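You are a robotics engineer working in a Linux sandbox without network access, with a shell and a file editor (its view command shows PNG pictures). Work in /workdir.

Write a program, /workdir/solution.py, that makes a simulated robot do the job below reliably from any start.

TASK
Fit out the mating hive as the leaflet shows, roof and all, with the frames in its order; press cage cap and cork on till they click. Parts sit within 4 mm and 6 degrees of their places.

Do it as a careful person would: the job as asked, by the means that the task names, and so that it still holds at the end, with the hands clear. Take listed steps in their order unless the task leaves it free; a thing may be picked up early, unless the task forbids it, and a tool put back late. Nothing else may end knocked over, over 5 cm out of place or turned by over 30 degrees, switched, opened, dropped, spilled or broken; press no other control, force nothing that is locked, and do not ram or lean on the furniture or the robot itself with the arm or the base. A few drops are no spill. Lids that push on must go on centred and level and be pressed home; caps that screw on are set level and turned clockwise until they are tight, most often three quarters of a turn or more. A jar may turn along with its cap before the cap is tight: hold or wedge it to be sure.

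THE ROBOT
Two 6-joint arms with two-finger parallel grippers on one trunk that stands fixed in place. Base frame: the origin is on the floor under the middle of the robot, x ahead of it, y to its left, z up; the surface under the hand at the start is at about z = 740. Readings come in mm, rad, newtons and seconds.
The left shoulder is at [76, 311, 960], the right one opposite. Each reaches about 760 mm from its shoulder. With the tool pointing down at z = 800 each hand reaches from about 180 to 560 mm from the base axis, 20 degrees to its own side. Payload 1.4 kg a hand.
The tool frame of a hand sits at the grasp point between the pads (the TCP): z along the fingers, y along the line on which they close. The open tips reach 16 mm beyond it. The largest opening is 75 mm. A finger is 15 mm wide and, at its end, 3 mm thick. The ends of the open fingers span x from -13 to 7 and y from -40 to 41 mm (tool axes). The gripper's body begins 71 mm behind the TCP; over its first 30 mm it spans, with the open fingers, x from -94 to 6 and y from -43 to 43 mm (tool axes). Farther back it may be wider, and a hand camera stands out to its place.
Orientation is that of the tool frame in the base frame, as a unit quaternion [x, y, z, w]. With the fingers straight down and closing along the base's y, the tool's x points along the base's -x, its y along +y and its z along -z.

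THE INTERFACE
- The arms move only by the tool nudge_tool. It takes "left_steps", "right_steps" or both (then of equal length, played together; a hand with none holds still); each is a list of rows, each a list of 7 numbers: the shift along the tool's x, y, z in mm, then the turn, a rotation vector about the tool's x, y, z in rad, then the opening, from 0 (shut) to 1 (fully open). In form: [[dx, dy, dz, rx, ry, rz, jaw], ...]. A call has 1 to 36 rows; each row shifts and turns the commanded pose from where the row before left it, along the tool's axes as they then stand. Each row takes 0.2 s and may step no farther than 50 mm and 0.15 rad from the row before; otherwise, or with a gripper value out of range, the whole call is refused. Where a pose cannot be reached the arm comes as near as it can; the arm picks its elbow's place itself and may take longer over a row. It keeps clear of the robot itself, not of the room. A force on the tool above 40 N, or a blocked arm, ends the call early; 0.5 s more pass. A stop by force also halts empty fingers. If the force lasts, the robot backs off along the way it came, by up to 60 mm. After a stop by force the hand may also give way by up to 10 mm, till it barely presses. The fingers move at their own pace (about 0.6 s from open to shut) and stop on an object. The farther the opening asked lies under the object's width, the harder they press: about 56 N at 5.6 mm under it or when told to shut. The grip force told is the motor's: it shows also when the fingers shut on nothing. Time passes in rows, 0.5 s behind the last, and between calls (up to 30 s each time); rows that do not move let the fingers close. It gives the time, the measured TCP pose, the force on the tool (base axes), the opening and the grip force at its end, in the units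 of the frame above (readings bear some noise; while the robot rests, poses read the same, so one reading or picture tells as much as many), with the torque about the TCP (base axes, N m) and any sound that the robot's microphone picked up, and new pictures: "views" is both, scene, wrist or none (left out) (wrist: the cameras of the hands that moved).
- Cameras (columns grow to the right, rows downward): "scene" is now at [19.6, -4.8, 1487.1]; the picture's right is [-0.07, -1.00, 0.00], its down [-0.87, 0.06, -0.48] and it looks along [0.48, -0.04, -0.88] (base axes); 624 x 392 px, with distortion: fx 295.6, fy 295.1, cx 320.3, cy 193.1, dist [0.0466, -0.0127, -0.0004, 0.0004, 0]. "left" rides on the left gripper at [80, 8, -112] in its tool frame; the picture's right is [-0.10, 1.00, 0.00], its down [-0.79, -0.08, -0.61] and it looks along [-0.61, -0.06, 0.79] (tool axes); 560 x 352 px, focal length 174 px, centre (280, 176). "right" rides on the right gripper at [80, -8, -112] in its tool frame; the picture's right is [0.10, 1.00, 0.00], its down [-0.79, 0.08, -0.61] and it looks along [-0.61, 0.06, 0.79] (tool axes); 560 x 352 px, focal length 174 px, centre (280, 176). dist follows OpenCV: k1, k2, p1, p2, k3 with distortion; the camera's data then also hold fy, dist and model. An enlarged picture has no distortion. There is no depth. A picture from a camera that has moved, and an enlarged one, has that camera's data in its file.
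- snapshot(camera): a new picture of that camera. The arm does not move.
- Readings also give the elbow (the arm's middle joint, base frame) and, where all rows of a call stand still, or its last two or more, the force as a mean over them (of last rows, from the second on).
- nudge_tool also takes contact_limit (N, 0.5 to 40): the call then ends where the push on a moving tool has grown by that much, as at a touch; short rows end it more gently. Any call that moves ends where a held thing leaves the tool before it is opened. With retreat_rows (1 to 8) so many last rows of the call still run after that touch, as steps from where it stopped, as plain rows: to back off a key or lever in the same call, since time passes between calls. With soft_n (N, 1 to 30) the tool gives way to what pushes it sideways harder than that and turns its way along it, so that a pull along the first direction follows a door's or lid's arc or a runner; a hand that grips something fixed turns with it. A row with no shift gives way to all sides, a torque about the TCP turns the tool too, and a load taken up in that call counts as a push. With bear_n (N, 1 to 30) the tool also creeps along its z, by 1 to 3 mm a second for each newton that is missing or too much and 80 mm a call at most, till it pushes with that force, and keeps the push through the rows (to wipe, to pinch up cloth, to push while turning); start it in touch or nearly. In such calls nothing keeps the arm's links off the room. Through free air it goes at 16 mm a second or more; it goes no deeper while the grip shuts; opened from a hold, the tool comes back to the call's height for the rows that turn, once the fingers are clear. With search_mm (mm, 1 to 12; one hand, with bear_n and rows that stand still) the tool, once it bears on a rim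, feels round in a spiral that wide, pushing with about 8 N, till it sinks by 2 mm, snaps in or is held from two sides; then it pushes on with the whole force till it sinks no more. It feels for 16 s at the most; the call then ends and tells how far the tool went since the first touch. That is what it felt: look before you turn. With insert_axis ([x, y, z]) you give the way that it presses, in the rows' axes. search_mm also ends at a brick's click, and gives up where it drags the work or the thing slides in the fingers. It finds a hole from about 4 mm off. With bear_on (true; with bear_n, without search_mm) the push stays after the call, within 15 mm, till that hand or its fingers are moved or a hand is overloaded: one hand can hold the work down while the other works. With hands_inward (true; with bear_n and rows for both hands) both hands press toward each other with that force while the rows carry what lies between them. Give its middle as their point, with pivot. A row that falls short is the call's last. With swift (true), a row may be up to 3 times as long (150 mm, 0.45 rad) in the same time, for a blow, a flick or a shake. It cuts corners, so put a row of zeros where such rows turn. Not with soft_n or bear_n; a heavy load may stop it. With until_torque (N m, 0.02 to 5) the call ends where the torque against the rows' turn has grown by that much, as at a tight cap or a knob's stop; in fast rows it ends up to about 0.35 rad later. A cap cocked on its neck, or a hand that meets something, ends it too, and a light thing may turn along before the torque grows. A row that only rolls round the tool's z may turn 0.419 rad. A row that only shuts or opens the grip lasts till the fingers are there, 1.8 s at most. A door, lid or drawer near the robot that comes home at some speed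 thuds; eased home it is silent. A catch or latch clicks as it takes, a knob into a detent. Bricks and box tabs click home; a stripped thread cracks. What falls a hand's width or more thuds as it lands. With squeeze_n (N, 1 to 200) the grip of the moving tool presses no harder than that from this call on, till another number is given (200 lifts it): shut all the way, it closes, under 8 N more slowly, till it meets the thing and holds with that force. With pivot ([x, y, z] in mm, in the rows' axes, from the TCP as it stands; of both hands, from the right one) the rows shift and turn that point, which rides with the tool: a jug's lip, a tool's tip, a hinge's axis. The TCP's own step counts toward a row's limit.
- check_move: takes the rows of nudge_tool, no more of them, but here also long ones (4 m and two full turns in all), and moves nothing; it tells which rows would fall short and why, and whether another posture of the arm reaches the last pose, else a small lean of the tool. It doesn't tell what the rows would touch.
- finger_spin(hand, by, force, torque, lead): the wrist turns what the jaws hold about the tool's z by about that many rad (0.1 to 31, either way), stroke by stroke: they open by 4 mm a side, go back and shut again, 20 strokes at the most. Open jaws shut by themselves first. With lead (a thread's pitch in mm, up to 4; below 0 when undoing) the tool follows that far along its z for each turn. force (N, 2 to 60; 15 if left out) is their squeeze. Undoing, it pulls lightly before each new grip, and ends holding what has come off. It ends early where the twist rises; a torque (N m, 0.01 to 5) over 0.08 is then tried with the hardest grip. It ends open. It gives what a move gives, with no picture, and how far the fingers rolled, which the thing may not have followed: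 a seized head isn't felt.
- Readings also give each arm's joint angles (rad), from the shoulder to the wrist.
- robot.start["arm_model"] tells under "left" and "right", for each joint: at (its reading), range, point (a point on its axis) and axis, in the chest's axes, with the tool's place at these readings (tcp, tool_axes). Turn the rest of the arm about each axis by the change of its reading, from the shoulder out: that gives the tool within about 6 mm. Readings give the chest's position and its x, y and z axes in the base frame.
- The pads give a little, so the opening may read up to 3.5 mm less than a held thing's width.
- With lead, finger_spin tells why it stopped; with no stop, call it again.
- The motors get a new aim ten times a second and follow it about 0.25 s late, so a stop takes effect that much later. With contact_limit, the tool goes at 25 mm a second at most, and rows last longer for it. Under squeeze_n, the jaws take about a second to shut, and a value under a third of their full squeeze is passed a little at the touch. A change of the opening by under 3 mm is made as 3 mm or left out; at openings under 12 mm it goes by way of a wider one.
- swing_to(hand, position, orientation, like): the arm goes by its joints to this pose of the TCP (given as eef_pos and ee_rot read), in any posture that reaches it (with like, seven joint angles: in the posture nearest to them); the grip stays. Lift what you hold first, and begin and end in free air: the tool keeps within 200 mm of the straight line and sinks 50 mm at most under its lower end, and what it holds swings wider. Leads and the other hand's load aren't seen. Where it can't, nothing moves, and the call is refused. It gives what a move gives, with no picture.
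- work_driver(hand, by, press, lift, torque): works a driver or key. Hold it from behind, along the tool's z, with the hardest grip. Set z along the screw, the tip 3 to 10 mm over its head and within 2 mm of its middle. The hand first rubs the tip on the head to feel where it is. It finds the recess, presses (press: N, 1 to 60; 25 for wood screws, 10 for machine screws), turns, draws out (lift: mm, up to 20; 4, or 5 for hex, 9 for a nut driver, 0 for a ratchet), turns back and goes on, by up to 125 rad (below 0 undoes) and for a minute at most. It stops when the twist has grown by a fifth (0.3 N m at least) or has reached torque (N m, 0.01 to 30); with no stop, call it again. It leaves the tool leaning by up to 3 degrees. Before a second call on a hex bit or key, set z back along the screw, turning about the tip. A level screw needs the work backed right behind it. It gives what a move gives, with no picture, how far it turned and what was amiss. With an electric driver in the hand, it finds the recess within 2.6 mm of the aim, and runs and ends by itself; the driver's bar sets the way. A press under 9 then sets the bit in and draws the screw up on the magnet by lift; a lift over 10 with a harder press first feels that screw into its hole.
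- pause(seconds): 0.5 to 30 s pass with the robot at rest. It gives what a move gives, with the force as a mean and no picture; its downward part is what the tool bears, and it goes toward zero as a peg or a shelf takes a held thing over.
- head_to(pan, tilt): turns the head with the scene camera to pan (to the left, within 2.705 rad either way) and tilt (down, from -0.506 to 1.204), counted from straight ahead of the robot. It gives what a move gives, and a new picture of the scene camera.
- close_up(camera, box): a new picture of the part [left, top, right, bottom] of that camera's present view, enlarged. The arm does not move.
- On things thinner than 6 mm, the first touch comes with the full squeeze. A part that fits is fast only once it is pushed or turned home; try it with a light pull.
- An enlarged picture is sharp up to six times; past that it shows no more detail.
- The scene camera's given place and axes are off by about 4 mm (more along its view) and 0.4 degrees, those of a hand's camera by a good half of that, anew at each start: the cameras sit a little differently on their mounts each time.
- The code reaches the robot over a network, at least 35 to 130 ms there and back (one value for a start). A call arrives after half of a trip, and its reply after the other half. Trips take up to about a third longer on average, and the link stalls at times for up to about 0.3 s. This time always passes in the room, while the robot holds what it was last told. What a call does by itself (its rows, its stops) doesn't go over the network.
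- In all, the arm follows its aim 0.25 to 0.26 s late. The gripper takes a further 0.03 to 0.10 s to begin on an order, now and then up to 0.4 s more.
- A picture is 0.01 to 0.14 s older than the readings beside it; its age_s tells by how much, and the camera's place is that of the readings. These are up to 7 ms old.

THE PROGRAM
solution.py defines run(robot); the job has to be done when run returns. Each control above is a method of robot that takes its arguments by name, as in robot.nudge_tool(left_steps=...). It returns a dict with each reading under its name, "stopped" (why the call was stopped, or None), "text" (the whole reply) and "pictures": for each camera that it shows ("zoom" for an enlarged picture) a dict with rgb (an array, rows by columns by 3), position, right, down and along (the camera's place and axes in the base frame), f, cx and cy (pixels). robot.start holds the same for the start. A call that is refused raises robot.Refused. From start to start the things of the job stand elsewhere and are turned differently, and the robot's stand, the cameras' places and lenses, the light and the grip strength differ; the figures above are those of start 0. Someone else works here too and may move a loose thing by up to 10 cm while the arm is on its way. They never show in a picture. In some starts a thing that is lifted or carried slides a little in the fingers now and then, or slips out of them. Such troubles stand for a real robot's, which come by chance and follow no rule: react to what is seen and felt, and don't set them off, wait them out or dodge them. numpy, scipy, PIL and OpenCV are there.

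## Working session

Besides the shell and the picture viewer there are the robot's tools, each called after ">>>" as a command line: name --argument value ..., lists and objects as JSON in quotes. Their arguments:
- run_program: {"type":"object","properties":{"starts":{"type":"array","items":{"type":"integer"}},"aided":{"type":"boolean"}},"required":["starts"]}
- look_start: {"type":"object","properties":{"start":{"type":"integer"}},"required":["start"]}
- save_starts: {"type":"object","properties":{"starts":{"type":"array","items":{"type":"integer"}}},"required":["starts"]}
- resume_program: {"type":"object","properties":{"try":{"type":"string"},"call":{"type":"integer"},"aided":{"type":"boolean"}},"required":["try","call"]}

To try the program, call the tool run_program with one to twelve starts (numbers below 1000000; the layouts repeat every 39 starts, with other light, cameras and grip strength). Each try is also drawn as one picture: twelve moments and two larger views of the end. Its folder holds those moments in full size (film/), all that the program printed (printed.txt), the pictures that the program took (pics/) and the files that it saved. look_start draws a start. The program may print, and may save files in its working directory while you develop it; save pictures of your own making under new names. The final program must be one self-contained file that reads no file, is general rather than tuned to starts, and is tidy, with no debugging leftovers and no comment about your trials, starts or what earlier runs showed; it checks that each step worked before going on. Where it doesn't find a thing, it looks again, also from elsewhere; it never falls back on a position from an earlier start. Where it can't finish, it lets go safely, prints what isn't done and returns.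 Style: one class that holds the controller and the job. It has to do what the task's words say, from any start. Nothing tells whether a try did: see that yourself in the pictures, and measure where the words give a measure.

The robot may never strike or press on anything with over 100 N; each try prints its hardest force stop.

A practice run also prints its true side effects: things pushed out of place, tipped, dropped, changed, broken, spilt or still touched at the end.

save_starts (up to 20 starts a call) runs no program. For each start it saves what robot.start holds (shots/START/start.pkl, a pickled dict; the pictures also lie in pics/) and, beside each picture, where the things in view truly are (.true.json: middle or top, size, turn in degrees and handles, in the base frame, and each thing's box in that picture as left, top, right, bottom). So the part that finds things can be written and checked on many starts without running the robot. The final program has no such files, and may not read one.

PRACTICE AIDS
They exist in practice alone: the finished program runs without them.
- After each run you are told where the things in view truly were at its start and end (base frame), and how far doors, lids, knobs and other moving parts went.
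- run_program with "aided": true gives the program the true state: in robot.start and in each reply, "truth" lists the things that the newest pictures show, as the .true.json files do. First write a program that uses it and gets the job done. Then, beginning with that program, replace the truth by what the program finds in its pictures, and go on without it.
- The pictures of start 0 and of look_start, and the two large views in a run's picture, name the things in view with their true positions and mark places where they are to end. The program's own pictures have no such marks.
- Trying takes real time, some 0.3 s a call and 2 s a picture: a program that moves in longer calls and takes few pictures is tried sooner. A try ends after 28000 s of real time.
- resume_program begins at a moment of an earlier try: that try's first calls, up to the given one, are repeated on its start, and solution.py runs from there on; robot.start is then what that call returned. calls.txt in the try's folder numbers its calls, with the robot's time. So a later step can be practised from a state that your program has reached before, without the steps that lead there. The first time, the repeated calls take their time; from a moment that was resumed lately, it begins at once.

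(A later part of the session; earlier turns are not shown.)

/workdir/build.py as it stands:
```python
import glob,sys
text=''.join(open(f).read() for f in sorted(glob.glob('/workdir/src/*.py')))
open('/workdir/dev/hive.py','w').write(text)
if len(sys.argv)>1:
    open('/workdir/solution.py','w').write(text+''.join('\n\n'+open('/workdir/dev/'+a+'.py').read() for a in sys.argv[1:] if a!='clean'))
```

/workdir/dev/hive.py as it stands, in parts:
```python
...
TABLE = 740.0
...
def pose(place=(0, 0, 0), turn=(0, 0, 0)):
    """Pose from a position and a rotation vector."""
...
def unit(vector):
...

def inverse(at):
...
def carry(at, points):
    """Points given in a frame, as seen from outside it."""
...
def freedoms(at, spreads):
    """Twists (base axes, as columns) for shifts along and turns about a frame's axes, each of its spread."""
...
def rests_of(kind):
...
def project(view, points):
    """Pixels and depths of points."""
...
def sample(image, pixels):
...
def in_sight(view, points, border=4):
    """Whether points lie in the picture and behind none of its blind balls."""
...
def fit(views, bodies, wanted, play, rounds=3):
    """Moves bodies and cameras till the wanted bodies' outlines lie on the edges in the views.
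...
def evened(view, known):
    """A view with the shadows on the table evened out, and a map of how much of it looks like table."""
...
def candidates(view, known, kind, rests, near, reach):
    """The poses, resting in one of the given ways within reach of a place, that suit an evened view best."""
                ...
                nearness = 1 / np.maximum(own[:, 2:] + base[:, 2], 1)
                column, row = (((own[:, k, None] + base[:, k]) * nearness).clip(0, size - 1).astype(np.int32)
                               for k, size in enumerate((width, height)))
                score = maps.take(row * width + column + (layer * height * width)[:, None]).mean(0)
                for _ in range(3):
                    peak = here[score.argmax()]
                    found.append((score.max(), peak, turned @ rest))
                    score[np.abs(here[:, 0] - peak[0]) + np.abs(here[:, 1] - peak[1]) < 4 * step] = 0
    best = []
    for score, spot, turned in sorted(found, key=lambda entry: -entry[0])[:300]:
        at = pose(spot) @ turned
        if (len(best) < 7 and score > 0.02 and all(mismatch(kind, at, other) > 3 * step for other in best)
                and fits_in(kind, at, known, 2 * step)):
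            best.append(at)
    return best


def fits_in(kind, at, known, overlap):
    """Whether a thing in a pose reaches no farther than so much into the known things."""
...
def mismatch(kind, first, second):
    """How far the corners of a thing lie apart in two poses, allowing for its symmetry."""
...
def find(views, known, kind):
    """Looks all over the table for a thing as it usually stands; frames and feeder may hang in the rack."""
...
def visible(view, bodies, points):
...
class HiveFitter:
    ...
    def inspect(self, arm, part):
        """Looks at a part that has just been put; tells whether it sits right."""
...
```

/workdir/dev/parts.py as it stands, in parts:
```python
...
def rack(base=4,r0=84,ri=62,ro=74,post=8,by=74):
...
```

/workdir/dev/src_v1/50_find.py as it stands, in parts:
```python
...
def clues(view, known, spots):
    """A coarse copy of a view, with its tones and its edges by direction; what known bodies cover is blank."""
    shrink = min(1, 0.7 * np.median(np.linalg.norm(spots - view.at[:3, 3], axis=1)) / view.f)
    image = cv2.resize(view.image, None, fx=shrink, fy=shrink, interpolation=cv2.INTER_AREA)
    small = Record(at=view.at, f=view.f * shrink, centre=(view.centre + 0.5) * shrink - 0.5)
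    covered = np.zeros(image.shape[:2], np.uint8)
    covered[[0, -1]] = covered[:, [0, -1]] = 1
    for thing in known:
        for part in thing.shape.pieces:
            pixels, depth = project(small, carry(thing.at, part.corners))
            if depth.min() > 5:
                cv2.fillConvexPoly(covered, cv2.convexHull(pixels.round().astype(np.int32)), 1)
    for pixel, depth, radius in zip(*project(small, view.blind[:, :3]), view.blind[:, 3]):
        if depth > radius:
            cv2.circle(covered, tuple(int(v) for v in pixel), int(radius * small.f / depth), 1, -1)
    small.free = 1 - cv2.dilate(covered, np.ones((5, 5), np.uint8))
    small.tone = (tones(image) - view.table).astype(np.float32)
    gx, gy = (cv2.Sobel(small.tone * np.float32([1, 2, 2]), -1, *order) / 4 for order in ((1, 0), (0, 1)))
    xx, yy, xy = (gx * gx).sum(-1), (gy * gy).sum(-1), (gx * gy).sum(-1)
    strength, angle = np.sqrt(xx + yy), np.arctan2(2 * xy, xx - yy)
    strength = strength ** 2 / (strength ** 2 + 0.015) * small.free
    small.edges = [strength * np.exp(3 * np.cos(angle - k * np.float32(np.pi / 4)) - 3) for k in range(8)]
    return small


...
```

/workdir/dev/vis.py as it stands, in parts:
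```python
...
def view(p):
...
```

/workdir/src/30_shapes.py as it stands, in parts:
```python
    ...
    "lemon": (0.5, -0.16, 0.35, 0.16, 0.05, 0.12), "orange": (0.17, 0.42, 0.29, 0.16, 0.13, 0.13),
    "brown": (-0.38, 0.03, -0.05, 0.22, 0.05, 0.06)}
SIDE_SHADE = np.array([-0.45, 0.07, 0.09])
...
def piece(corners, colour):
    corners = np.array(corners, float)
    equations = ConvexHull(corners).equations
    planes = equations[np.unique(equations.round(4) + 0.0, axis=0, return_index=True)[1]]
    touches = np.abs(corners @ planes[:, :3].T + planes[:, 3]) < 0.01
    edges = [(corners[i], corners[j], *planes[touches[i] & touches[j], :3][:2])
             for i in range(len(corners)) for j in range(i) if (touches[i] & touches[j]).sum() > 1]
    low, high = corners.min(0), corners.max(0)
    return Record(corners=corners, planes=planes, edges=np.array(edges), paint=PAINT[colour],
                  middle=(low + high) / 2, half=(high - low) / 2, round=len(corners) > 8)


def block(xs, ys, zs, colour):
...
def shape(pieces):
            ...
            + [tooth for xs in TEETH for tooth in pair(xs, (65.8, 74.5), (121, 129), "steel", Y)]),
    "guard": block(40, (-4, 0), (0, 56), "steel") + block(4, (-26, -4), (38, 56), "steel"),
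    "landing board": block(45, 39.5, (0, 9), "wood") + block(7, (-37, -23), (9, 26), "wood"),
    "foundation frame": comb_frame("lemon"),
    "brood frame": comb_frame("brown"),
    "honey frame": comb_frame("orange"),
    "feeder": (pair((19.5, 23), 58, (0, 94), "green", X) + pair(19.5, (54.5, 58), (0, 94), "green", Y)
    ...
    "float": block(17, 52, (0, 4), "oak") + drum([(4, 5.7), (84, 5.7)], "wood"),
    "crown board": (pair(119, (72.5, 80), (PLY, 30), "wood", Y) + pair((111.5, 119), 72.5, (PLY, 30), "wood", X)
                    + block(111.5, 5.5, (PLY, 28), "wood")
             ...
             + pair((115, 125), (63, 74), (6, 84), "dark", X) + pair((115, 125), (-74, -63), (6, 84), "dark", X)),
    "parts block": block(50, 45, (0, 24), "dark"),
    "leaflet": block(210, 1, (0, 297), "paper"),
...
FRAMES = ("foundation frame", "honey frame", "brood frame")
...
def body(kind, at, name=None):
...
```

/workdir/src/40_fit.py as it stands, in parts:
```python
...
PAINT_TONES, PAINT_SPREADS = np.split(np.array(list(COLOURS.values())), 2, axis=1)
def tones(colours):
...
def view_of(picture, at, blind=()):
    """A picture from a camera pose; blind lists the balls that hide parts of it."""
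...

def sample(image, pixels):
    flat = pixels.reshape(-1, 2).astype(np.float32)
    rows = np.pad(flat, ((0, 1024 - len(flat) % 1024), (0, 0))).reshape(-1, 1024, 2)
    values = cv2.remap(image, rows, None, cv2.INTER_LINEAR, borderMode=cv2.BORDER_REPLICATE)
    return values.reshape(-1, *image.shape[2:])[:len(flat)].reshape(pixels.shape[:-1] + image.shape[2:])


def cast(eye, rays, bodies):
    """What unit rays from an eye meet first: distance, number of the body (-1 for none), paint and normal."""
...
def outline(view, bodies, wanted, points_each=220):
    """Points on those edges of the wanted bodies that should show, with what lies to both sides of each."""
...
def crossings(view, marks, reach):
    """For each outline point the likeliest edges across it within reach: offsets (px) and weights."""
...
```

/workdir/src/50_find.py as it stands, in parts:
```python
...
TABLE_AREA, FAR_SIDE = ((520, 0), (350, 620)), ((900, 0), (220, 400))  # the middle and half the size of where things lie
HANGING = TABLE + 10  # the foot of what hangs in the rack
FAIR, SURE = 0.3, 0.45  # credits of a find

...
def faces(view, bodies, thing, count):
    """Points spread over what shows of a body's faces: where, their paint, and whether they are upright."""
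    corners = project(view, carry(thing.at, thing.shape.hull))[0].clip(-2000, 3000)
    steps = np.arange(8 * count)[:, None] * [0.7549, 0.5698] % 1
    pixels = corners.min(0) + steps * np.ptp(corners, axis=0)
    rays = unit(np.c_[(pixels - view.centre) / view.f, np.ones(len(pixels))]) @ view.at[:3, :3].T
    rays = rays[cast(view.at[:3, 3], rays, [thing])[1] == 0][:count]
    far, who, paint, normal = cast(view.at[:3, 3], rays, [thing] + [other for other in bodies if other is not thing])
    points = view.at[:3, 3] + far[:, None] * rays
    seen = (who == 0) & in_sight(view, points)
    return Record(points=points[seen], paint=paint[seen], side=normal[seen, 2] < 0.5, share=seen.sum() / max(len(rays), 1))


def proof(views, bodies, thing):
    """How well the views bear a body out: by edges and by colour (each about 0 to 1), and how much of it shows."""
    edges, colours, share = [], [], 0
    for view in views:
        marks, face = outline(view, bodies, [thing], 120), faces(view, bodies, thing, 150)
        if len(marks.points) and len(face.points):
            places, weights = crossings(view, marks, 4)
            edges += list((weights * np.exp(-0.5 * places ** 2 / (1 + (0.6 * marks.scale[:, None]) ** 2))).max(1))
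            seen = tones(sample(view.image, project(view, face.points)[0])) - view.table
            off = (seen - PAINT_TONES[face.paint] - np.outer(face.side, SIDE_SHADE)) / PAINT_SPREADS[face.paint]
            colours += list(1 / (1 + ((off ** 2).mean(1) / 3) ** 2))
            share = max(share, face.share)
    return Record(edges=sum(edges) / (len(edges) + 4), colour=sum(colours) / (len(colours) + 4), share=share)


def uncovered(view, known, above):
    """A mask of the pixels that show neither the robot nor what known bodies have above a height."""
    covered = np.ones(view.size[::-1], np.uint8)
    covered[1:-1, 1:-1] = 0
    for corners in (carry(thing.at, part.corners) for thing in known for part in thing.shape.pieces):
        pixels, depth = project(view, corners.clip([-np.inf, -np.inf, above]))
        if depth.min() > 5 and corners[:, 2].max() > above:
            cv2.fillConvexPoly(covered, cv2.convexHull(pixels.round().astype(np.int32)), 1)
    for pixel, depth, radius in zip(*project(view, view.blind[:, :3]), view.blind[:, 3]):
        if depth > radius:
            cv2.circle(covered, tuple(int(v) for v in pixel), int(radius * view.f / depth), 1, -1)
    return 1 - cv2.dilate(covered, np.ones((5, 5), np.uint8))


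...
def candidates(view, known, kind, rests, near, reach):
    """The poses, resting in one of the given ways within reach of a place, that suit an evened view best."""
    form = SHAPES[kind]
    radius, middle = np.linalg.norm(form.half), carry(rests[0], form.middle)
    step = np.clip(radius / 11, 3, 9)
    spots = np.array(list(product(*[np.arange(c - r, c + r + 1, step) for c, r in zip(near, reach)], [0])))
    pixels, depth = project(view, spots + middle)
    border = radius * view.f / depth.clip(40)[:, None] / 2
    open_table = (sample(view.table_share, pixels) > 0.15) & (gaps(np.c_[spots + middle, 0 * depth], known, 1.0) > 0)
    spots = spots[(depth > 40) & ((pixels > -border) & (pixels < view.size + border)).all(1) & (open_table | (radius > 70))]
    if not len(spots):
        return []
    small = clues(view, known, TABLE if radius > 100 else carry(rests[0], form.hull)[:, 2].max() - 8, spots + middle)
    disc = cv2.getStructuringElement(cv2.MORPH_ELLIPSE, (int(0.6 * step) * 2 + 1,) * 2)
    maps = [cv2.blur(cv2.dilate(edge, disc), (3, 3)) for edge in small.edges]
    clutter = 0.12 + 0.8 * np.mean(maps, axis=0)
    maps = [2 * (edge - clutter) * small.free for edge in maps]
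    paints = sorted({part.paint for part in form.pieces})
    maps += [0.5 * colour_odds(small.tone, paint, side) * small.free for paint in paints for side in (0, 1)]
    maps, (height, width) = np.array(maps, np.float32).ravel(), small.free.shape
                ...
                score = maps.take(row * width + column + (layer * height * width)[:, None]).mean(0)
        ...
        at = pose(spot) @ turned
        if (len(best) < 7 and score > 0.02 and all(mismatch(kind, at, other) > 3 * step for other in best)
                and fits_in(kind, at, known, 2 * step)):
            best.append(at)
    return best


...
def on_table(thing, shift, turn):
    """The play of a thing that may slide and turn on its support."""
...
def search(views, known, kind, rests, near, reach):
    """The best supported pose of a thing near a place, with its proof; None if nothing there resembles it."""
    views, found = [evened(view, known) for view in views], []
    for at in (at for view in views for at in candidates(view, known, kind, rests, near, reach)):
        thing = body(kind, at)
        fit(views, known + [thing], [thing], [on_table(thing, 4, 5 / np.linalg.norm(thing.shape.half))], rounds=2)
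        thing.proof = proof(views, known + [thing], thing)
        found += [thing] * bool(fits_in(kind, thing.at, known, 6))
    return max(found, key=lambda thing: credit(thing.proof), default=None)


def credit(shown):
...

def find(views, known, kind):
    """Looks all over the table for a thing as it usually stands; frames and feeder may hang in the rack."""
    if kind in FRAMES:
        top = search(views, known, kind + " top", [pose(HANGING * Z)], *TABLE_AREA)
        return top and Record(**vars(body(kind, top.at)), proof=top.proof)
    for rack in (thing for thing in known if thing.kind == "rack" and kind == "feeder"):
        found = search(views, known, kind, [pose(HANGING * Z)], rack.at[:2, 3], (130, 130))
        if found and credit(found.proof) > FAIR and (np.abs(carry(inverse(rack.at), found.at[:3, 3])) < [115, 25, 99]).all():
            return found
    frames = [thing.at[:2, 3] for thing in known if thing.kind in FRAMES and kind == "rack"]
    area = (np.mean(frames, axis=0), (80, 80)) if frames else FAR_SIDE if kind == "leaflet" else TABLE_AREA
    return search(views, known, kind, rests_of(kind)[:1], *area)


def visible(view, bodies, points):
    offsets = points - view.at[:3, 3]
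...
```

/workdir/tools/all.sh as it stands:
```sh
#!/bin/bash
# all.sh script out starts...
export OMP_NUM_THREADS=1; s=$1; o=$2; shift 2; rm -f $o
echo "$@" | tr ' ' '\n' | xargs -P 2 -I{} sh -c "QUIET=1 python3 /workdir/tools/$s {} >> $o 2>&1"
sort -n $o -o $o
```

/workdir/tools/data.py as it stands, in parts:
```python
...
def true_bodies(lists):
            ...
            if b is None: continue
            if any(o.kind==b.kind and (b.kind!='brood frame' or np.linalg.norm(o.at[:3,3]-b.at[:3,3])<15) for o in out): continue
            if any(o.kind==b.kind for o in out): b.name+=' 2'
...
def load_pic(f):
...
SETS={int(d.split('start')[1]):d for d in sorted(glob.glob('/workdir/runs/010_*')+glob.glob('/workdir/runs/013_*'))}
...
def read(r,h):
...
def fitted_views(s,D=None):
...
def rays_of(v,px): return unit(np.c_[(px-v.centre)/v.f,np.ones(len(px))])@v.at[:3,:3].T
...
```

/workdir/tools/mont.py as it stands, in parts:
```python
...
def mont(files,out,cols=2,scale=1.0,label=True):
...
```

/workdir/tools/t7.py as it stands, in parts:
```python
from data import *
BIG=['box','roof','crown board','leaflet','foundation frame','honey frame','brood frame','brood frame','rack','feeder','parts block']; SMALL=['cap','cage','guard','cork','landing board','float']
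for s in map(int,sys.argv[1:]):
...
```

```bash
cd /workdir && python3 - <<'EOF'
def sub(f,a,b):
    s=open(f).read(); assert s.count(a)==1,(f,a,s.count(a)); open(f,'w').write(s.replace(a,b))
f='src/50_find.py'
sub(f,'''    """A mask of the pixels that show neither the robot nor what known bodies have above a height."""''','''    """A mask of the pixels that show neither the robot nor known bodies; of frames, only what is above a height counts."""''')
sub(f,'''    for corners in (carry(thing.at, part.corners) for thing in known for part in thing.shape.pieces):
        pixels, depth = project(view, corners.clip([-np.inf, -np.inf, above]))
        if depth.min() > 5 and corners[:, 2].max() > above:
            cv2.fillConvexPoly(covered, cv2.convexHull(pixels.round().astype(np.int32)), 1)
''','''    for thing in known:
        lowest = above if thing.kind in FRAMES else 0
        for corners in (carry(thing.at, part.corners) for part in thing.shape.pieces):
            pixels, depth = project(view, corners.clip([-np.inf, -np.inf, lowest]))
            if depth.min() > 5 and corners[:, 2].max() > lowest:
                cv2.fillConvexPoly(covered, cv2.convexHull(pixels.round().astype(np.int32)), 1)
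''')
sub(f,'''TABLE if radius > 100 else carry(rests[0], form.hull)[:, 2].max() - 8''','''carry(rests[0], form.hull)[:, 2].max() - 8''')
sub(f,'''    for rack in (thing for thing in known if thing.kind == "rack" and kind == "feeder"):
        found = search(views, known, kind, [pose(HANGING * Z)], rack.at[:2, 3], (130, 130))
        if found and credit(found.proof) > FAIR and (np.abs(carry(inverse(rack.at), found.at[:3, 3])) < [115, 25, 99]).all():
            return found
''','''    if kind == "feeder":
        known = [thing for thing in known if thing.kind != "rack"]
        return best_of(search(views, known, kind, [pose(height * Z)], *TABLE_AREA) for height in (TABLE, HANGING))
''')
sub(f,'''    return max(found, key=lambda thing: credit(thing.proof), default=None)
''','''    return best_of(found)


def best_of(finds):
    return max(filter(None, finds), key=lambda thing: credit(thing.proof), default=None)
''')
EOF
python3 build.py; cd tools; sed -i "s/'rack','feeder'/'feeder','rack'/" t7.py; ./all.sh t7.py /tmp/a.txt 0 1 2 3 9 10 11 12 14 15 16 20 26 29; cat /tmp/a.txt | sed -E 's/ [a-z]{3,4}[5-9][0-9]\/[0-9]+\/[0-9]+ / /g;s/ [a-z]{3,4}[5-9][0-9]\/[0-9]+\/[0-9]+( |$)/ /g' | cut -c1-400
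```

```text
0 11s  leaf59/70/10 broo64/88/10 rack36/81/5!10(0.5) guar72/92/10 floa40/88/10!683(0.0)
1 11s  leaf59/76/10 broo68/75/10 rack38/70/4!20(0.4) guar56/85/9!180(0.0) land19/71/7!277(0.0) 
2 11s  leaf61/76/10 broo68/77/10 cap49/20/2!379(0.0) guar39/86/10!263(0.0) land54/76/5!120(1.0) 
3 12s  leaf55/73/9 hone67/63/10!80(0.7) broo23/51/10!305(0.9) rack44/66/6 guar64/72/9 floa59/65/10
9 12s  leaf56/67/10 broo67/69/10 cap71/86/10 guar27/95/10!999(1.0) floa66/77/10
10 12s  leaf61/82/10 broo66/70/10 rack43/62/3 cap25/53/5!481(0.0) land60/76/5 
11 12s  leaf58/68/10 broo69/70/10 cap70/80/10 land7/71/10!520(0.3) 
12 11s  leaf61/79/10 hone66/62/10!80(0.9) broo44/55/10!39(0.9) cap69/60/10 cage21/85/10!663(0.0) floa63/94/10
14 12s  leaf49/66/10 broo60/85/10 cap70/83/10 land60/92/10 
15 11s  leaf55/71/10 broo21/39/10!274(0.9) cap40/44/3!444(0.0) land57/83/10 
16 10s  leaf58/81/10 broo56/82/10 feed61/63/10!11(1.0) cage42/93/5!623(0.2) guar53/84/10!195(0.3) land14/49/10!445(1.0) 
20 12s  leaf55/77/10 broo32/42/10!183(0.7) cap78/90/10 land61/90/9 
26 11s  leaf53/74/10 broo65/67/10 cap78/88/10 cork18/72/5!142(0.0) land17/73/10!286(0.3) 
29 11s  leaf59/71/10 broo72/86/10 cap41/12/2!375(0.0) land67/88/5 
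```

```bash
cd /workdir/tools; cat > t8.py <<'EOF'
from data import *
import inspect
src=inspect.getsource(hive.candidates).replace("    best = []","    global FOUND,MAPS,SM; FOUND=found; MAPS=maps.reshape(-1,height,width); SM=small\n    best = []"); exec(src,vars(hive))
for s,k,pre in ((3,'honey frame',['foundation frame']),(20,'brood frame',['foundation frame','honey frame']),(16,'landing board',['rack','feeder','parts block'])):
    B,V=fitted_views(s); known=[b for b in B if b.kind in ['box','roof','crown board']+pre]; known.append(find(V[:1],known,'leaflet')); v=evened(V[0],known); tr=[b for b in B if b.kind==k]
    kk=k+' top' if 'frame' in k else k; C=hive.candidates(v,known,kk,[pose(750*Z)] if 'frame' in k else rests_of(k),*TABLE_AREA)
    F=sorted(hive.FOUND,key=lambda e:-e[0]); print(s,[(round(float(f[0]),2),int(min(mismatch(k,pose(f[1])@f[2],o.at) for o in tr)),bool(fits_in(kk,pose(f[1])@f[2],known,13))) for f in F[:16]])
    print([int(min(mismatch(k,c,o.at) for o in tr)) for c in C], [(o.at[2,3],fits_in(kk,o.at,known,13)) for o in tr])
EOF
python3 t8.py | sed 's/np.float64//g' | cut -c1-370
```

```text
3 [(0.44, 81, True), (0.42, 221, True), (0.4, 320, True), (0.39, 197, True), (0.38, 248, True), (0.36, 281, True), (0.35, 433, True), (0.33, 3, True), (0.26, 43, True), (0.24, 386, True), (0.23, 574, True), (0.23, 780, True), (0.23, 378, True), (0.23, 771, True), (0.23, 593, True), (0.22, 533, True)]
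[81, 221, 320, 197, 248, 281, 433] [((750.0), np.True_)]
20 [(0.64, 2, True), (0.58, 474, True), (0.57, 391, True), (0.56, 416, True), (0.48, 545, True), (0.48, 285, True), (0.48, 294, True), (0.48, 181, True), (0.46, 604, True), (0.46, 190, True), (0.45, 177, True), (0.45, 186, True), (0.44, 5, True), (0.43, 578, True), (0.4, 9, True), (0.4, 176, True)]
[2, 474, 391, 416, 545, 285, 294] [((750.0), np.True_), ((750.0), np.True_)]
16 [(0.71, 6, True), (0.7, 6, True), (0.67, 122, True), (0.62, 121, True), (0.58, 85, True), (0.58, 13, True), (0.58, 121, True), (0.54, 15, True), (0.52, 91, True), (0.52, 94, True), (0.5, 79, True), (0.48, 120, True), (0.47, 91, True), (0.47, 85, True), (0.45, 114, True), (0.44, 128, True)]
[6, 122, 85, 94, 120, 91, 114] [((740.0), np.True_)]
```

```bash
cd /workdir/tools; cat > t8.py <<'EOF'
from data import *
ims=[]
for s in (10,15,20,26,1,12):
    B,V=fitted_views(s); g=[b for b in B if b.kind=='guard'][0]
    for v in V:
        eye=carry(inverse(g.at),v.at[:3,3]); c=carry(g.at,[[0,0,28]])
        if in_sight(v,c)[0] and visible(v,B,carry(g.at,[[0,0.5,10],[20,.5,10]])).all() and unit(eye)[1]>.6 and v.f/np.linalg.norm(eye)>.8:
            fit([v],B,[g],[([g],freedoms(g.at,[2,2,2,.03,.03,.03]))])
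            xs,zs=np.meshgrid(np.arange(-45,45,.25),np.arange(60,-5,-.25)); ims.append(sample(v.image,project(v,carry(g.at,np.stack([xs,0*xs,zs],-1).reshape(-1,3)))[0]).reshape(*xs.shape,3)[...,::-1].clip(0,255).astype(np.uint8).copy())
            for x in range(-40,41,10): cv2.line(ims[-1],((x+45)*4,240),((x+45)*4,250),(0,0,255))
            for z in range(0,57,10): cv2.line(ims[-1],(10,(60-z)*4),(20,(60-z)*4),(0,0,255))
mont(ims[:6],'/workdir/view/a.png',3)
EOF
python3 t8.py
```

```text
(no output)
```

View /workdir/view/a.png

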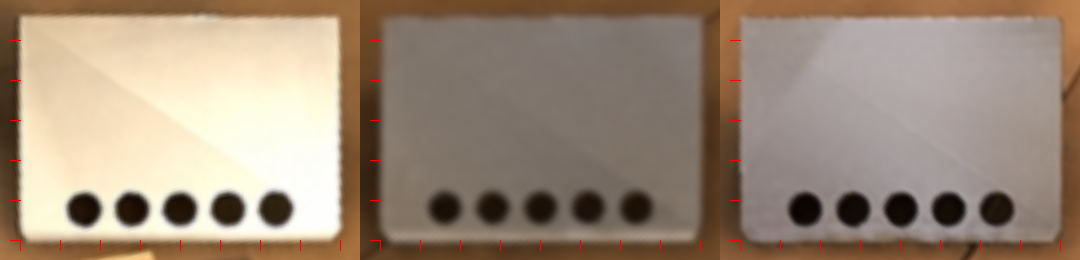

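```bash
cd /workdir && python3 - <<'EOF'
def sub(f,a,b):
    s=open(f).read(); assert s.count(a)==1,(f,a,s.count(a)); open(f,'w').write(s.replace(a,b))
f='src/30_shapes.py'
sub(f,'round=len(corners) > 8)','round=len(corners) > 16)')
sub(f,'''    "brown": (-0.38, 0.03, -0.05, 0.22, 0.05, 0.06)}''','''    "brown": (-0.38, 0.03, -0.05, 0.22, 0.05, 0.06), "black": (-1.0, -0.05, -0.1, 0.55, 0.15, 0.15)}''')
sub(f,'''    "guard": block(40, (-4, 0), (0, 56), "steel") + block(4, (-26, -4), (38, 56), "steel"),
''','''    "guard": (block(40, (-4, 0), (0, 56), "steel") + block(4, (-26, -4), (38, 56), "steel")
              + [piece([(x + 4.2 * np.cos(a), y, 8 + 4.2 * np.sin(a)) for a in np.arange(0.5, 8) * np.pi / 4
                        for y in (-4.1, 0.1)], "black") for x in range(-24, 25, 12)]),
''')
f='src/50_find.py'
sub(f,'''        if (len(best) < 7 and score > 0.02 and all(mismatch(kind, at, other) > 3 * step for other in best)
                and fits_in(kind, at, known, 2 * step)):
            best.append(at)
    return best
''','''        if score > 0.02 and all(mismatch(kind, at, other) > 2.5 * step for other in best) and fits_in(kind, at, known, 2 * step):
            best.append(at)
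            yield at
''')
sub(f,'''    if not len(spots):
        return []
''','''    if not len(spots):
        return
''')
sub(f,'''that suit an evened view best."""''','''in the order in which they suit a view."""''')
sub(f,'''    for at in (at for view in views for at in candidates(view, known, kind, rests, near, reach)):
        thing = body(kind, at)
        fit(views, known + [thing], [thing], [on_table(thing, 4, 5 / np.linalg.norm(thing.shape.half))], rounds=2)
        thing.proof = proof(views, known + [thing], thing)
        found += [thing] * bool(fits_in(kind, thing.at, known, 6))
''','''    for view in views:
        for rank, at in zip(range(16), candidates(view, known, kind, rests, near, reach)):
            if rank > 4 and found and credit(best_of(found).proof) > SURE:
                break
            thing = body(kind, at)
            fit(views, known + [thing], [thing], [on_table(thing, 4, 5 / np.linalg.norm(thing.shape.half))], rounds=2)
            thing.proof = proof(views, known + [thing], thing)
            found += [thing] * bool(fits_in(kind, thing.at, known, 6))
''')
s=open(f).read(); a=s.index('def find('); b=s.index('def visible(')
s=s[:a]+'''def find(views, known, kind):
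    """Looks all over the table for a thing as it usually stands; frames and feeder may hang in the rack."""
    frames = [thing.at[:2, 3] for thing in known if thing.kind in FRAMES and not thing.base]
    row = (np.mean(frames, axis=0), (125, 125)) if frames else TABLE_AREA
    if kind in FRAMES:
        top = search(views, known, kind + " top", [pose(HANGING * Z)], *row)
        return top and Record(**vars(body(kind, top.at)), proof=top.proof)
    if kind == "feeder":
        known = [thing for thing in known if thing.kind != "rack"]
        return best_of(search(views, known, kind, [pose(height * Z)], *TABLE_AREA) for height in (TABLE, HANGING))
    return search(views, known, kind, rests_of(kind)[:1], *{"rack": row, "leaflet": FAR_SIDE}.get(kind, TABLE_AREA))


'''+s[b:]
open(f,'w').write(s.replace('FAIR, SURE = 0.3, 0.45','FAIR, SURE = 0.3, 0.52'))
EOF
python3 build.py; cd tools; sed -i "s/'cap','cage','guard','cork','landing board','float'/'cap','cork','landing board','float','cage','guard'/" t7.py; ./all.sh t7.py /tmp/a.txt 0 1 2 3 9 10 11 12 14 15 16 20 26 29; cat /tmp/a.txt | sed -E 's/ [a-fh-z]...?[5-9][0-9]\/[0-9]+\/[0-9]+ / /g;s/ [a-fh-z]...?[5-9][0-9]\/[0-9]+\/[0-9]+( |$)/ /g' | cut -c1-400
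```

```text
0 11s  leaf60/70/10 broo68/78/10 cap76/91/10 floa40/88/10!683(0.0) guar75/94/10
1 11s  leaf59/76/10 broo68/75/10 cap80/93/10 land26/54/9!318(0.0) guar29/82/10!704(0.0)
2 11s  leaf61/76/10 broo68/77/10 cap53/20/2!379(0.0) cage70/92/10 guar23/93/10!464(0.0)
3 12s  leaf55/73/9 hone67/63/10!80(0.7) broo53/41/10!40(0.9) rack47/72/5 land66/91/10 guar69/72/9
9 12s  leaf56/67/10 broo68/69/10 cap71/86/10 cage68/82/10 guar30/87/10!924(1.0)
10 12s  leaf61/82/10 broo66/70/10 rack37/62/4!5(0.3) cap25/53/5!481(0.0) cage67/75/10 guar87/88/10
11 12s  leaf58/68/10 broo70/70/10 cap70/80/10 cage60/77/10 guar67/93/6
12 12s  leaf61/79/10 hone69/62/10!80(0.9) broo44/55/10!39(0.9) cap69/60/10 cage21/85/10!663(0.0) guar61/93/10
14 11s  leaf49/66/10 broo60/85/10 cap70/83/10 cage62/90/10 guar59/95/10
15 11s  leaf55/71/10 broo59/80/10 cap37/42/3!444(0.0) cage65/87/10 guar84/95/10
16 12s  leaf58/81/10 broo56/82/10 feed61/63/10!11(1.0) cork72/96/10 cage42/94/5!626(0.2) guar23/83/10!434(0.3)
20 12s  leaf55/77/10 broo71/74/10 cap78/90/10 cage54/80/10 guar86/92/10
26 12s  leaf53/74/10 broo65/67/10 cap78/88/10 cork18/72/5!142(0.0) land18/76/10!286(0.3) guar75/94/10
29 11s  leaf59/71/10 broo70/88/10 cap41/12/2!375(0.0) cage67/89/10 guar59/89/10
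```

```bash
cd /workdir && python3 - <<'EOF'
def sub(f,a,b):
    s=open(f).read(); assert s.count(a)==1,(f,a,s.count(a)); open(f,'w').write(s.replace(a,b))
f='src/50_find.py'
sub(f,'''of frames, only what is above a height counts."""''','''of the rack and its frames, only above a height."""''')
sub(f,'''if thing.kind in FRAMES else 0''','''if thing.kind in ("rack", *FRAMES) else 0''')
sub(f,'''    if kind == "feeder":
        known = [thing for thing in known if thing.kind != "rack"]
        return best_of(search(views, known, kind, [pose(height * Z)], *TABLE_AREA) for height in (TABLE, HANGING))
''','''    for rack in (thing for thing in known if thing.kind == "rack" and kind == "feeder"):
        found = search(views, known, kind, [pose(HANGING * Z)], rack.at[:2, 3], (130, 130))
        if found and credit(found.proof) > FAIR and (np.abs(carry(inverse(rack.at), found.at[:3, 3])[:2]) < [115, 25]).all():
            return found
''')
sub(f,'''    edges, colours, share = [], [], 0
''','''    edges, colours, paints, share = [], [], [], 0
''')
sub(f,'''            share = max(share, face.share)
    return Record(edges=sum(edges) / (len(edges) + 4), colour=sum(colours) / (len(colours) + 4), share=share)
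''','''            paints += list(face.paint)
            share = max(share, face.share)
    counts = np.bincount(np.array(paints, int))
    means = (np.bincount(np.array(paints, int), colours) + 0.5) / (counts + 2)
    return Record(edges=sum(edges) / (len(edges) + 4), colour=np.prod(means ** (counts / max(len(paints), 1))), share=share)
''')
EOF
python3 build.py; cd tools; sed -i "s/'feeder','rack'/'rack','feeder'/" t7.py; ./all.sh t7.py /tmp/a.txt 0 1 2 3 9 10 11 12 14 15 16 20 26 29; cat /tmp/a.txt | sed -E 's/ [a-qs-z]...?[5-9][0-9]\/[5-9][0-9]\/[0-9]+ / /g;s/ [a-qs-z]...?[5-9][0-9]\/[5-9][0-9]\/[0-9]+( |$)/ /g' | sed -E 's/ [a-qs-z]...?[5-9][0-9]\/[5-9][0-9]\/[0-9]+( |$)/ /g' | cut -c1-400
```

```text
0 11s  roof70/90/10 rack45/78/5 floa40/88/10!683(0.0) 
1 11s  roof64/85/10 rack46/54/6 land26/55/9!318(0.0) guar40/85/9!180(0.0)
2 10s  roof66/83/10 rack49/54/5 cap53/23/2!379(0.0) guar23/94/10!464(0.0)
3 12s  roof71/84/10 rack47/74/5 floa61/89/8!474(1.0) 
9 11s  roof74/92/10 rack46/53/5 guar30/87/10!924(1.0)
10 11s  roof65/84/10 rack28/44/5!7(0.3) feed61/64/10!10(1.0) cap25/55/5!481(0.0) 
11 11s  roof73/86/10 rack46/48/5 guar67/94/6
12 10s  roof68/83/10 rack46/56/6 cage21/87/10!663(0.0) 
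14 10s  roof66/90/10 leaf49/67/10 rack47/51/5 guar59/95/10
15 12s  roof65/88/10 rack52/89/5 cap37/45/3!444(0.0) 
16 10s  roof64/88/10 rack47/54/6 cage42/97/5!626(0.2) guar23/83/10!434(0.3)
20 11s  roof68/82/10 rack51/59/5 guar86/92/10
26 11s  roof67/86/10 rack47/55/6 cork18/74/5!142(0.0) land18/78/10!286(0.3) 
29 11s  roof70/85/10 rack50/53/5 cap41/14/2!375(0.0) 
```

```bash
cd /workdir/tools; python3 -c "
import cv2
from mont import mont
mont([cv2.imread('/tmp/d%d.png'%s) for s in (3,0)],'/workdir/view/a.png',1,1)"
```

```text
(no output)
```

View /workdir/view/a.png

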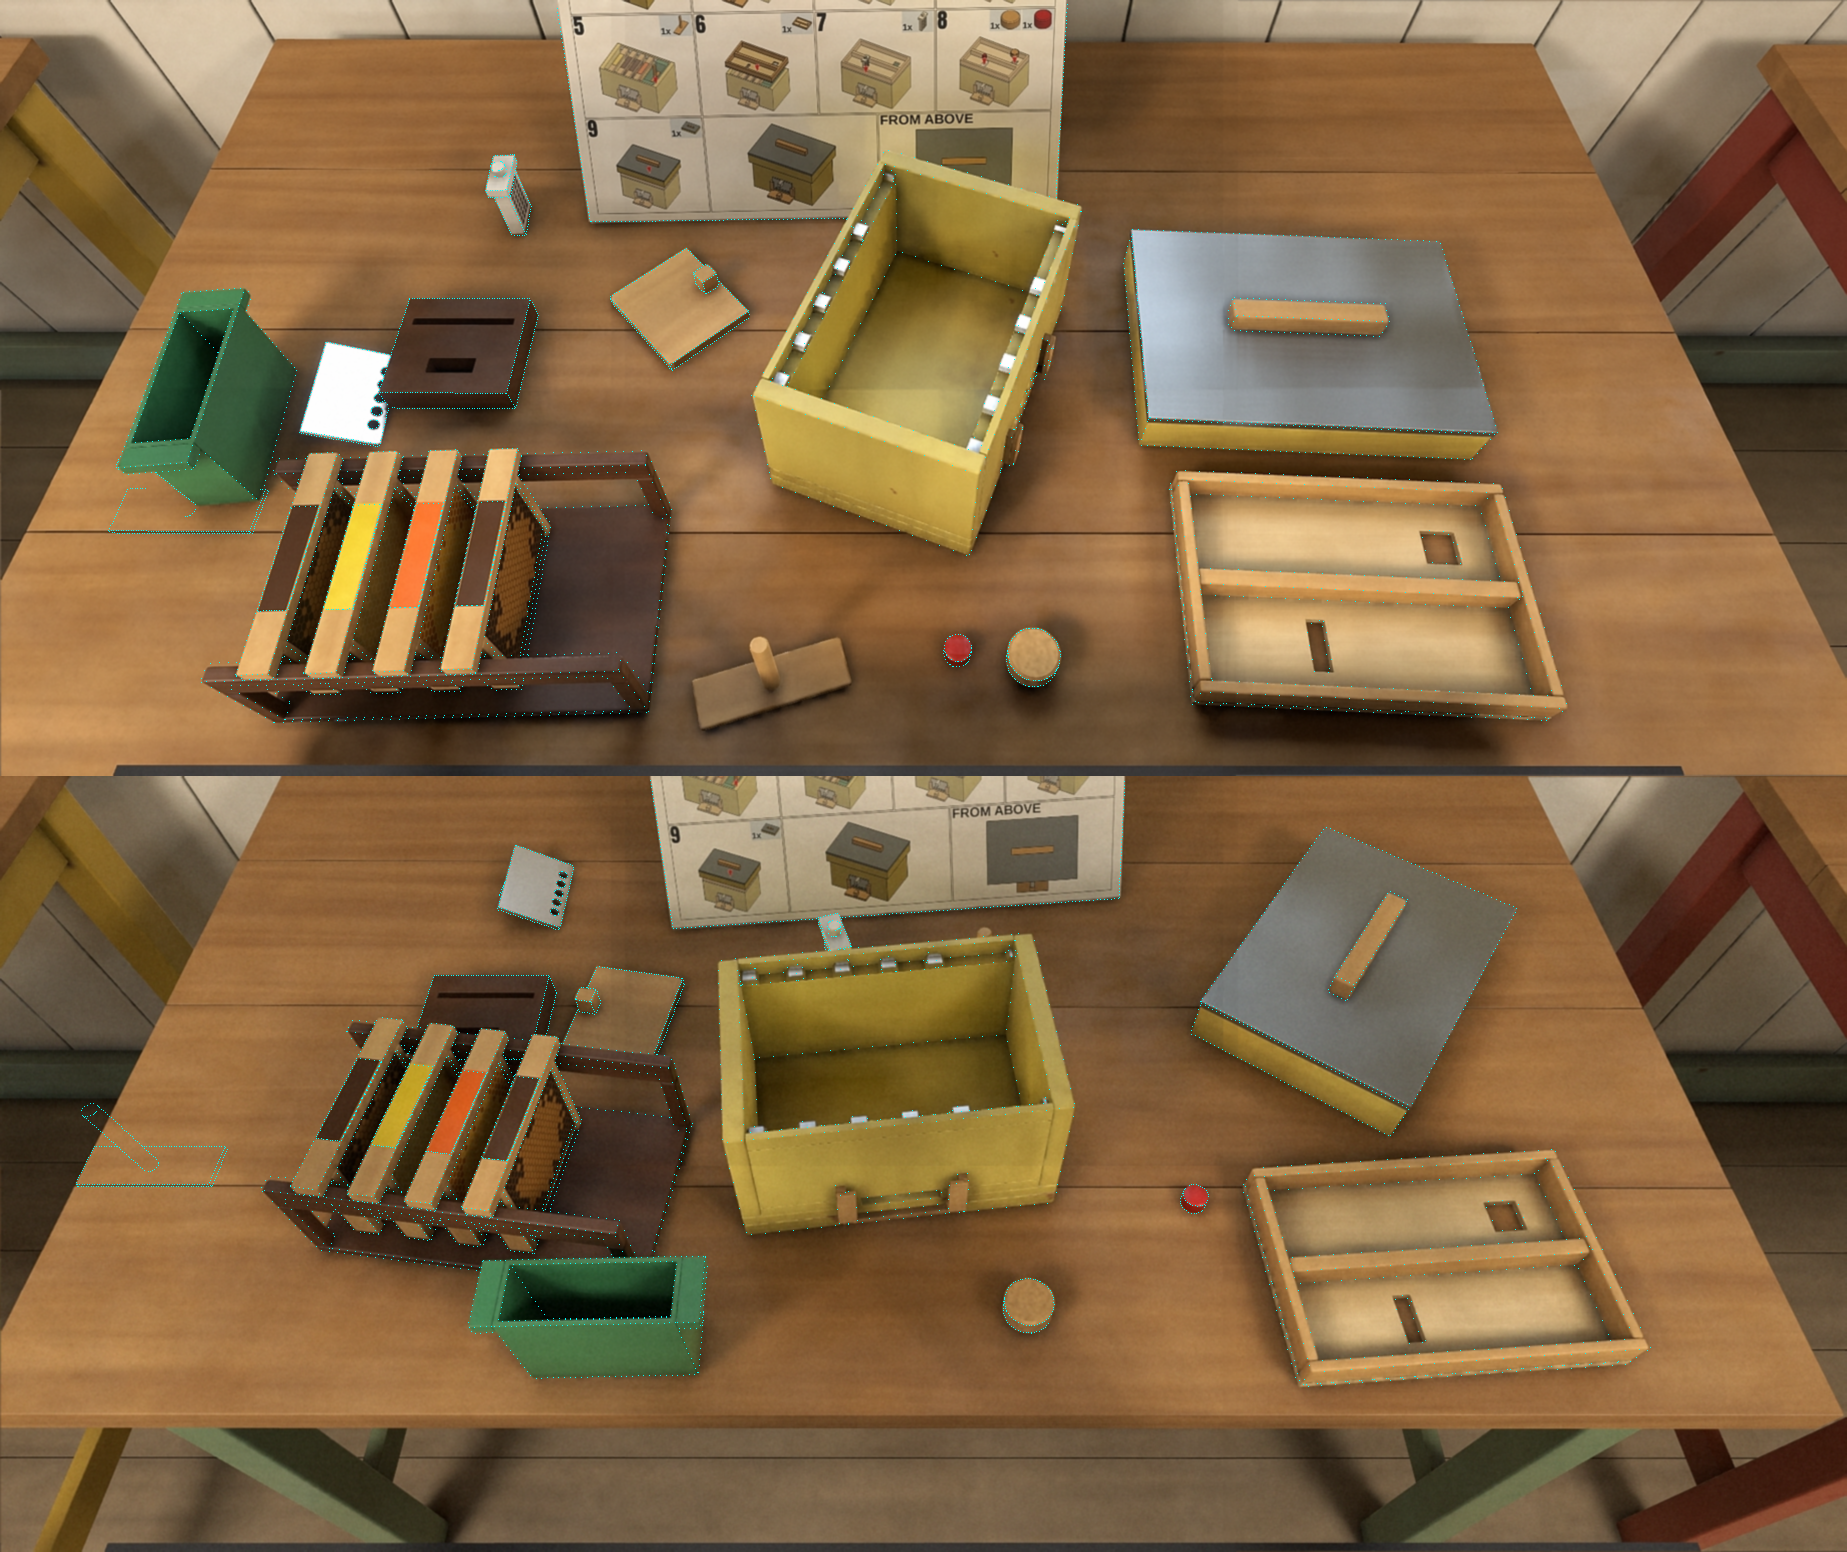

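```bash
cd /workdir && python3 - <<'EOF'
f='src/50_find.py'
s=open(f).read(); a=s.index('def proof('); b=s.index('def uncovered(')
s=s[:a]+'''def balanced(values, groups):
    """A mean that falls steeply where any one group's values are low."""
    counts = np.bincount(np.array(groups, int))
    means = (np.bincount(np.array(groups, int), values) + 0.1) / (counts + 1)
    return np.prod(means ** (counts / max(len(groups), 1))) * len(groups) / (len(groups) + 3)


def proof(views, bodies, thing):
    """How well the views bear a body out: by edges and by colour (each about 0 to 1), and how much of it shows."""
    edges, runs, colours, paints, share = [], [], [], [], 0
    others = [other for other in bodies if other is not thing]
    for number, view in enumerate(views):
        marks, face = outline(view, bodies, [thing], 120), faces(view, bodies, thing, 150)
        if len(marks.points) and len(face.points):
            beside = [cast(view.at[:3, 3], rays_of(view, marks.pixels + side * marks.across), others)[1] for side in (-3, 3)]
            own = beside[0] == beside[1]
            places, weights = crossings(view, marks, 4)
            edges += list((weights * np.exp(-0.5 * places ** 2 / (1 + (0.6 * marks.scale[:, None]) ** 2))).max(1)[own])
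            runs += list(4 * number + np.round(np.arctan2(*marks.across[own].T) * 4 / np.pi) % 4)
            seen = tones(sample(view.image, project(view, face.points)[0])) - view.table
            off = (seen - PAINT_TONES[face.paint] - np.outer(face.side, SIDE_SHADE)) / PAINT_SPREADS[face.paint]
            colours += list(1 / (1 + ((off ** 2).mean(1) / 3) ** 2))
            paints += list(face.paint)
            share = max(share, face.share)
    return Record(edges=balanced(edges, runs), colour=balanced(colours, paints), share=share)


'''+s[b:]
a='''    pixels = corners.min(0) + steps * np.ptp(corners, axis=0)
    rays = unit(np.c_[(pixels - view.centre) / view.f, np.ones(len(pixels))]) @ view.at[:3, :3].T
'''
assert a in s
s=s.replace(a,'''    rays = rays_of(view, corners.min(0) + steps * np.ptp(corners, axis=0))
''')
open(f,'w').write(s)
f='src/40_fit.py'
s=open(f).read().replace('''def sample(image''','''def rays_of(view, pixels):
    return unit(np.c_[(pixels - view.centre) / view.f, np.ones(len(pixels))]) @ view.at[:3, :3].T


def sample(image''',1); open(f,'w').write(s)
EOF
python3 build.py; cd tools; cat > t10.py <<'EOF'
from data import *
for s in map(int,sys.argv[1:]):
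    B,V=fitted_views(s); B=[b for b in B if b.kind!='leaflet']; wide=view_of(load_pic(SETS[s]+'/pics/003_scene.png'),V[0].at); wide.table=V[0].table
    B.append(find([V[0],wide],B,'leaflet')); line=''
    for k in ('cap','cork','landing board','float','cage','guard'):
        t=[b for b in B if b.kind==k]; line+=' |'+k[:4]
        for W in (V[:1],V[:1]+V[2:3]+V[5:6]):
            f=find(W,B,k); p=t and proof([evened(v,[b for b in B if b is not t[0]]) for v in W],B,t[0])
            line+=' %2.0f>%2.0f'%(100*credit(p) if t else -1,100*credit(f.proof) if f else 0)
    print('%2d'%s,line)
EOF
./all.sh t10.py /tmp/a.txt 0 1 2 3 9 10 11 12 14 15 16 20 26 29; cat /tmp/a.txt
```

```text
 0  |cap 69>18 69>18 |cork 68>10 68>10 |land 52>20 52>20 |floa 17>24 17>24 |cage 54>14 54>14 |guar 67>21 67>21
 1  |cap 71>23 71>23 |cork 69>13 66>13 |land  0>14 69>12 |floa 54>36 54>30 |cage 48>17 50> 9 |guar  0>18 71>17
 2  |cap  0>12 56> 5 |cork 54>18 43> 6 |land 53>15 57> 8 |floa 56>22 46>18 |cage 61>22 58>12 |guar  0>15 58>17
 3  |cap 76>18 72> 8 |cork 67> 9 63> 8 |land 62>13 66>18 |floa 46>35 49>29 |cage 59>16 56>16 |guar 55>22 55>22
 9  |cap 61>28 55>15 |cork 51> 6 40> 6 |land 58>13 58> 9 |floa 56>43 56>27 |cage 59>16 57>16 |guar 59>19 59>29
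10  |cap  0> 7  0> 5 |cork 72> 4 72> 6 |land 50>17 63>17 |floa 42>25 42>25 |cage 57>15 56>15 |guar 79>15 57>20
11  |cap 61>10 61> 7 |cork 58> 5 58> 8 |land 52>24 63>20 |floa 49>27 49>24 |cage 49>11 49>21 |guar 57>21 63>23
12  |cap 51>12 51>12 |cork 65> 9 65> 9 |land 61>17 61>17 |floa 60>26 60>26 |cage  0>14  0>14 |guar 58>14 58>14
14  |cap 62> 9 62> 9 |cork 64> 8 60> 8 |land 56>12 54>15 |floa 57>32 53>32 |cage 58>14 58>18 |guar 56>20 56>37
15  |cap  0>15 55>14 |cork 65> 7 66> 7 |land 51>20 58>11 |floa 61>22 60>25 |cage 59>10 59>31 |guar 80>22 65>22
16  |cap 61>12 62> 9 |cork 68>11 62>15 |land 58> 5 60>11 |floa 52>30 52>30 |cage 46>35 50>35 |guar 31>14 39>14
20  |cap 69> 7 66> 7 |cork 73>10 70> 7 |land 56>10 58>10 |floa 60>21 59>16 |cage 46>17 47>17 |guar 81>22 81>26
26  |cap 70>13 64>11 |cork  0> 7 49> 8 |land 56>10 67> 9 |floa 57>24 54>22 |cage 48>14 46>10 |guar 70>21 52>14
29  |cap  0>10 63> 7 |cork 72> 6 72> 6 |land 60> 6 68> 6 |floa 60>23 60>23 |cage 59>17 60>17 |guar 53>21 52>21
```

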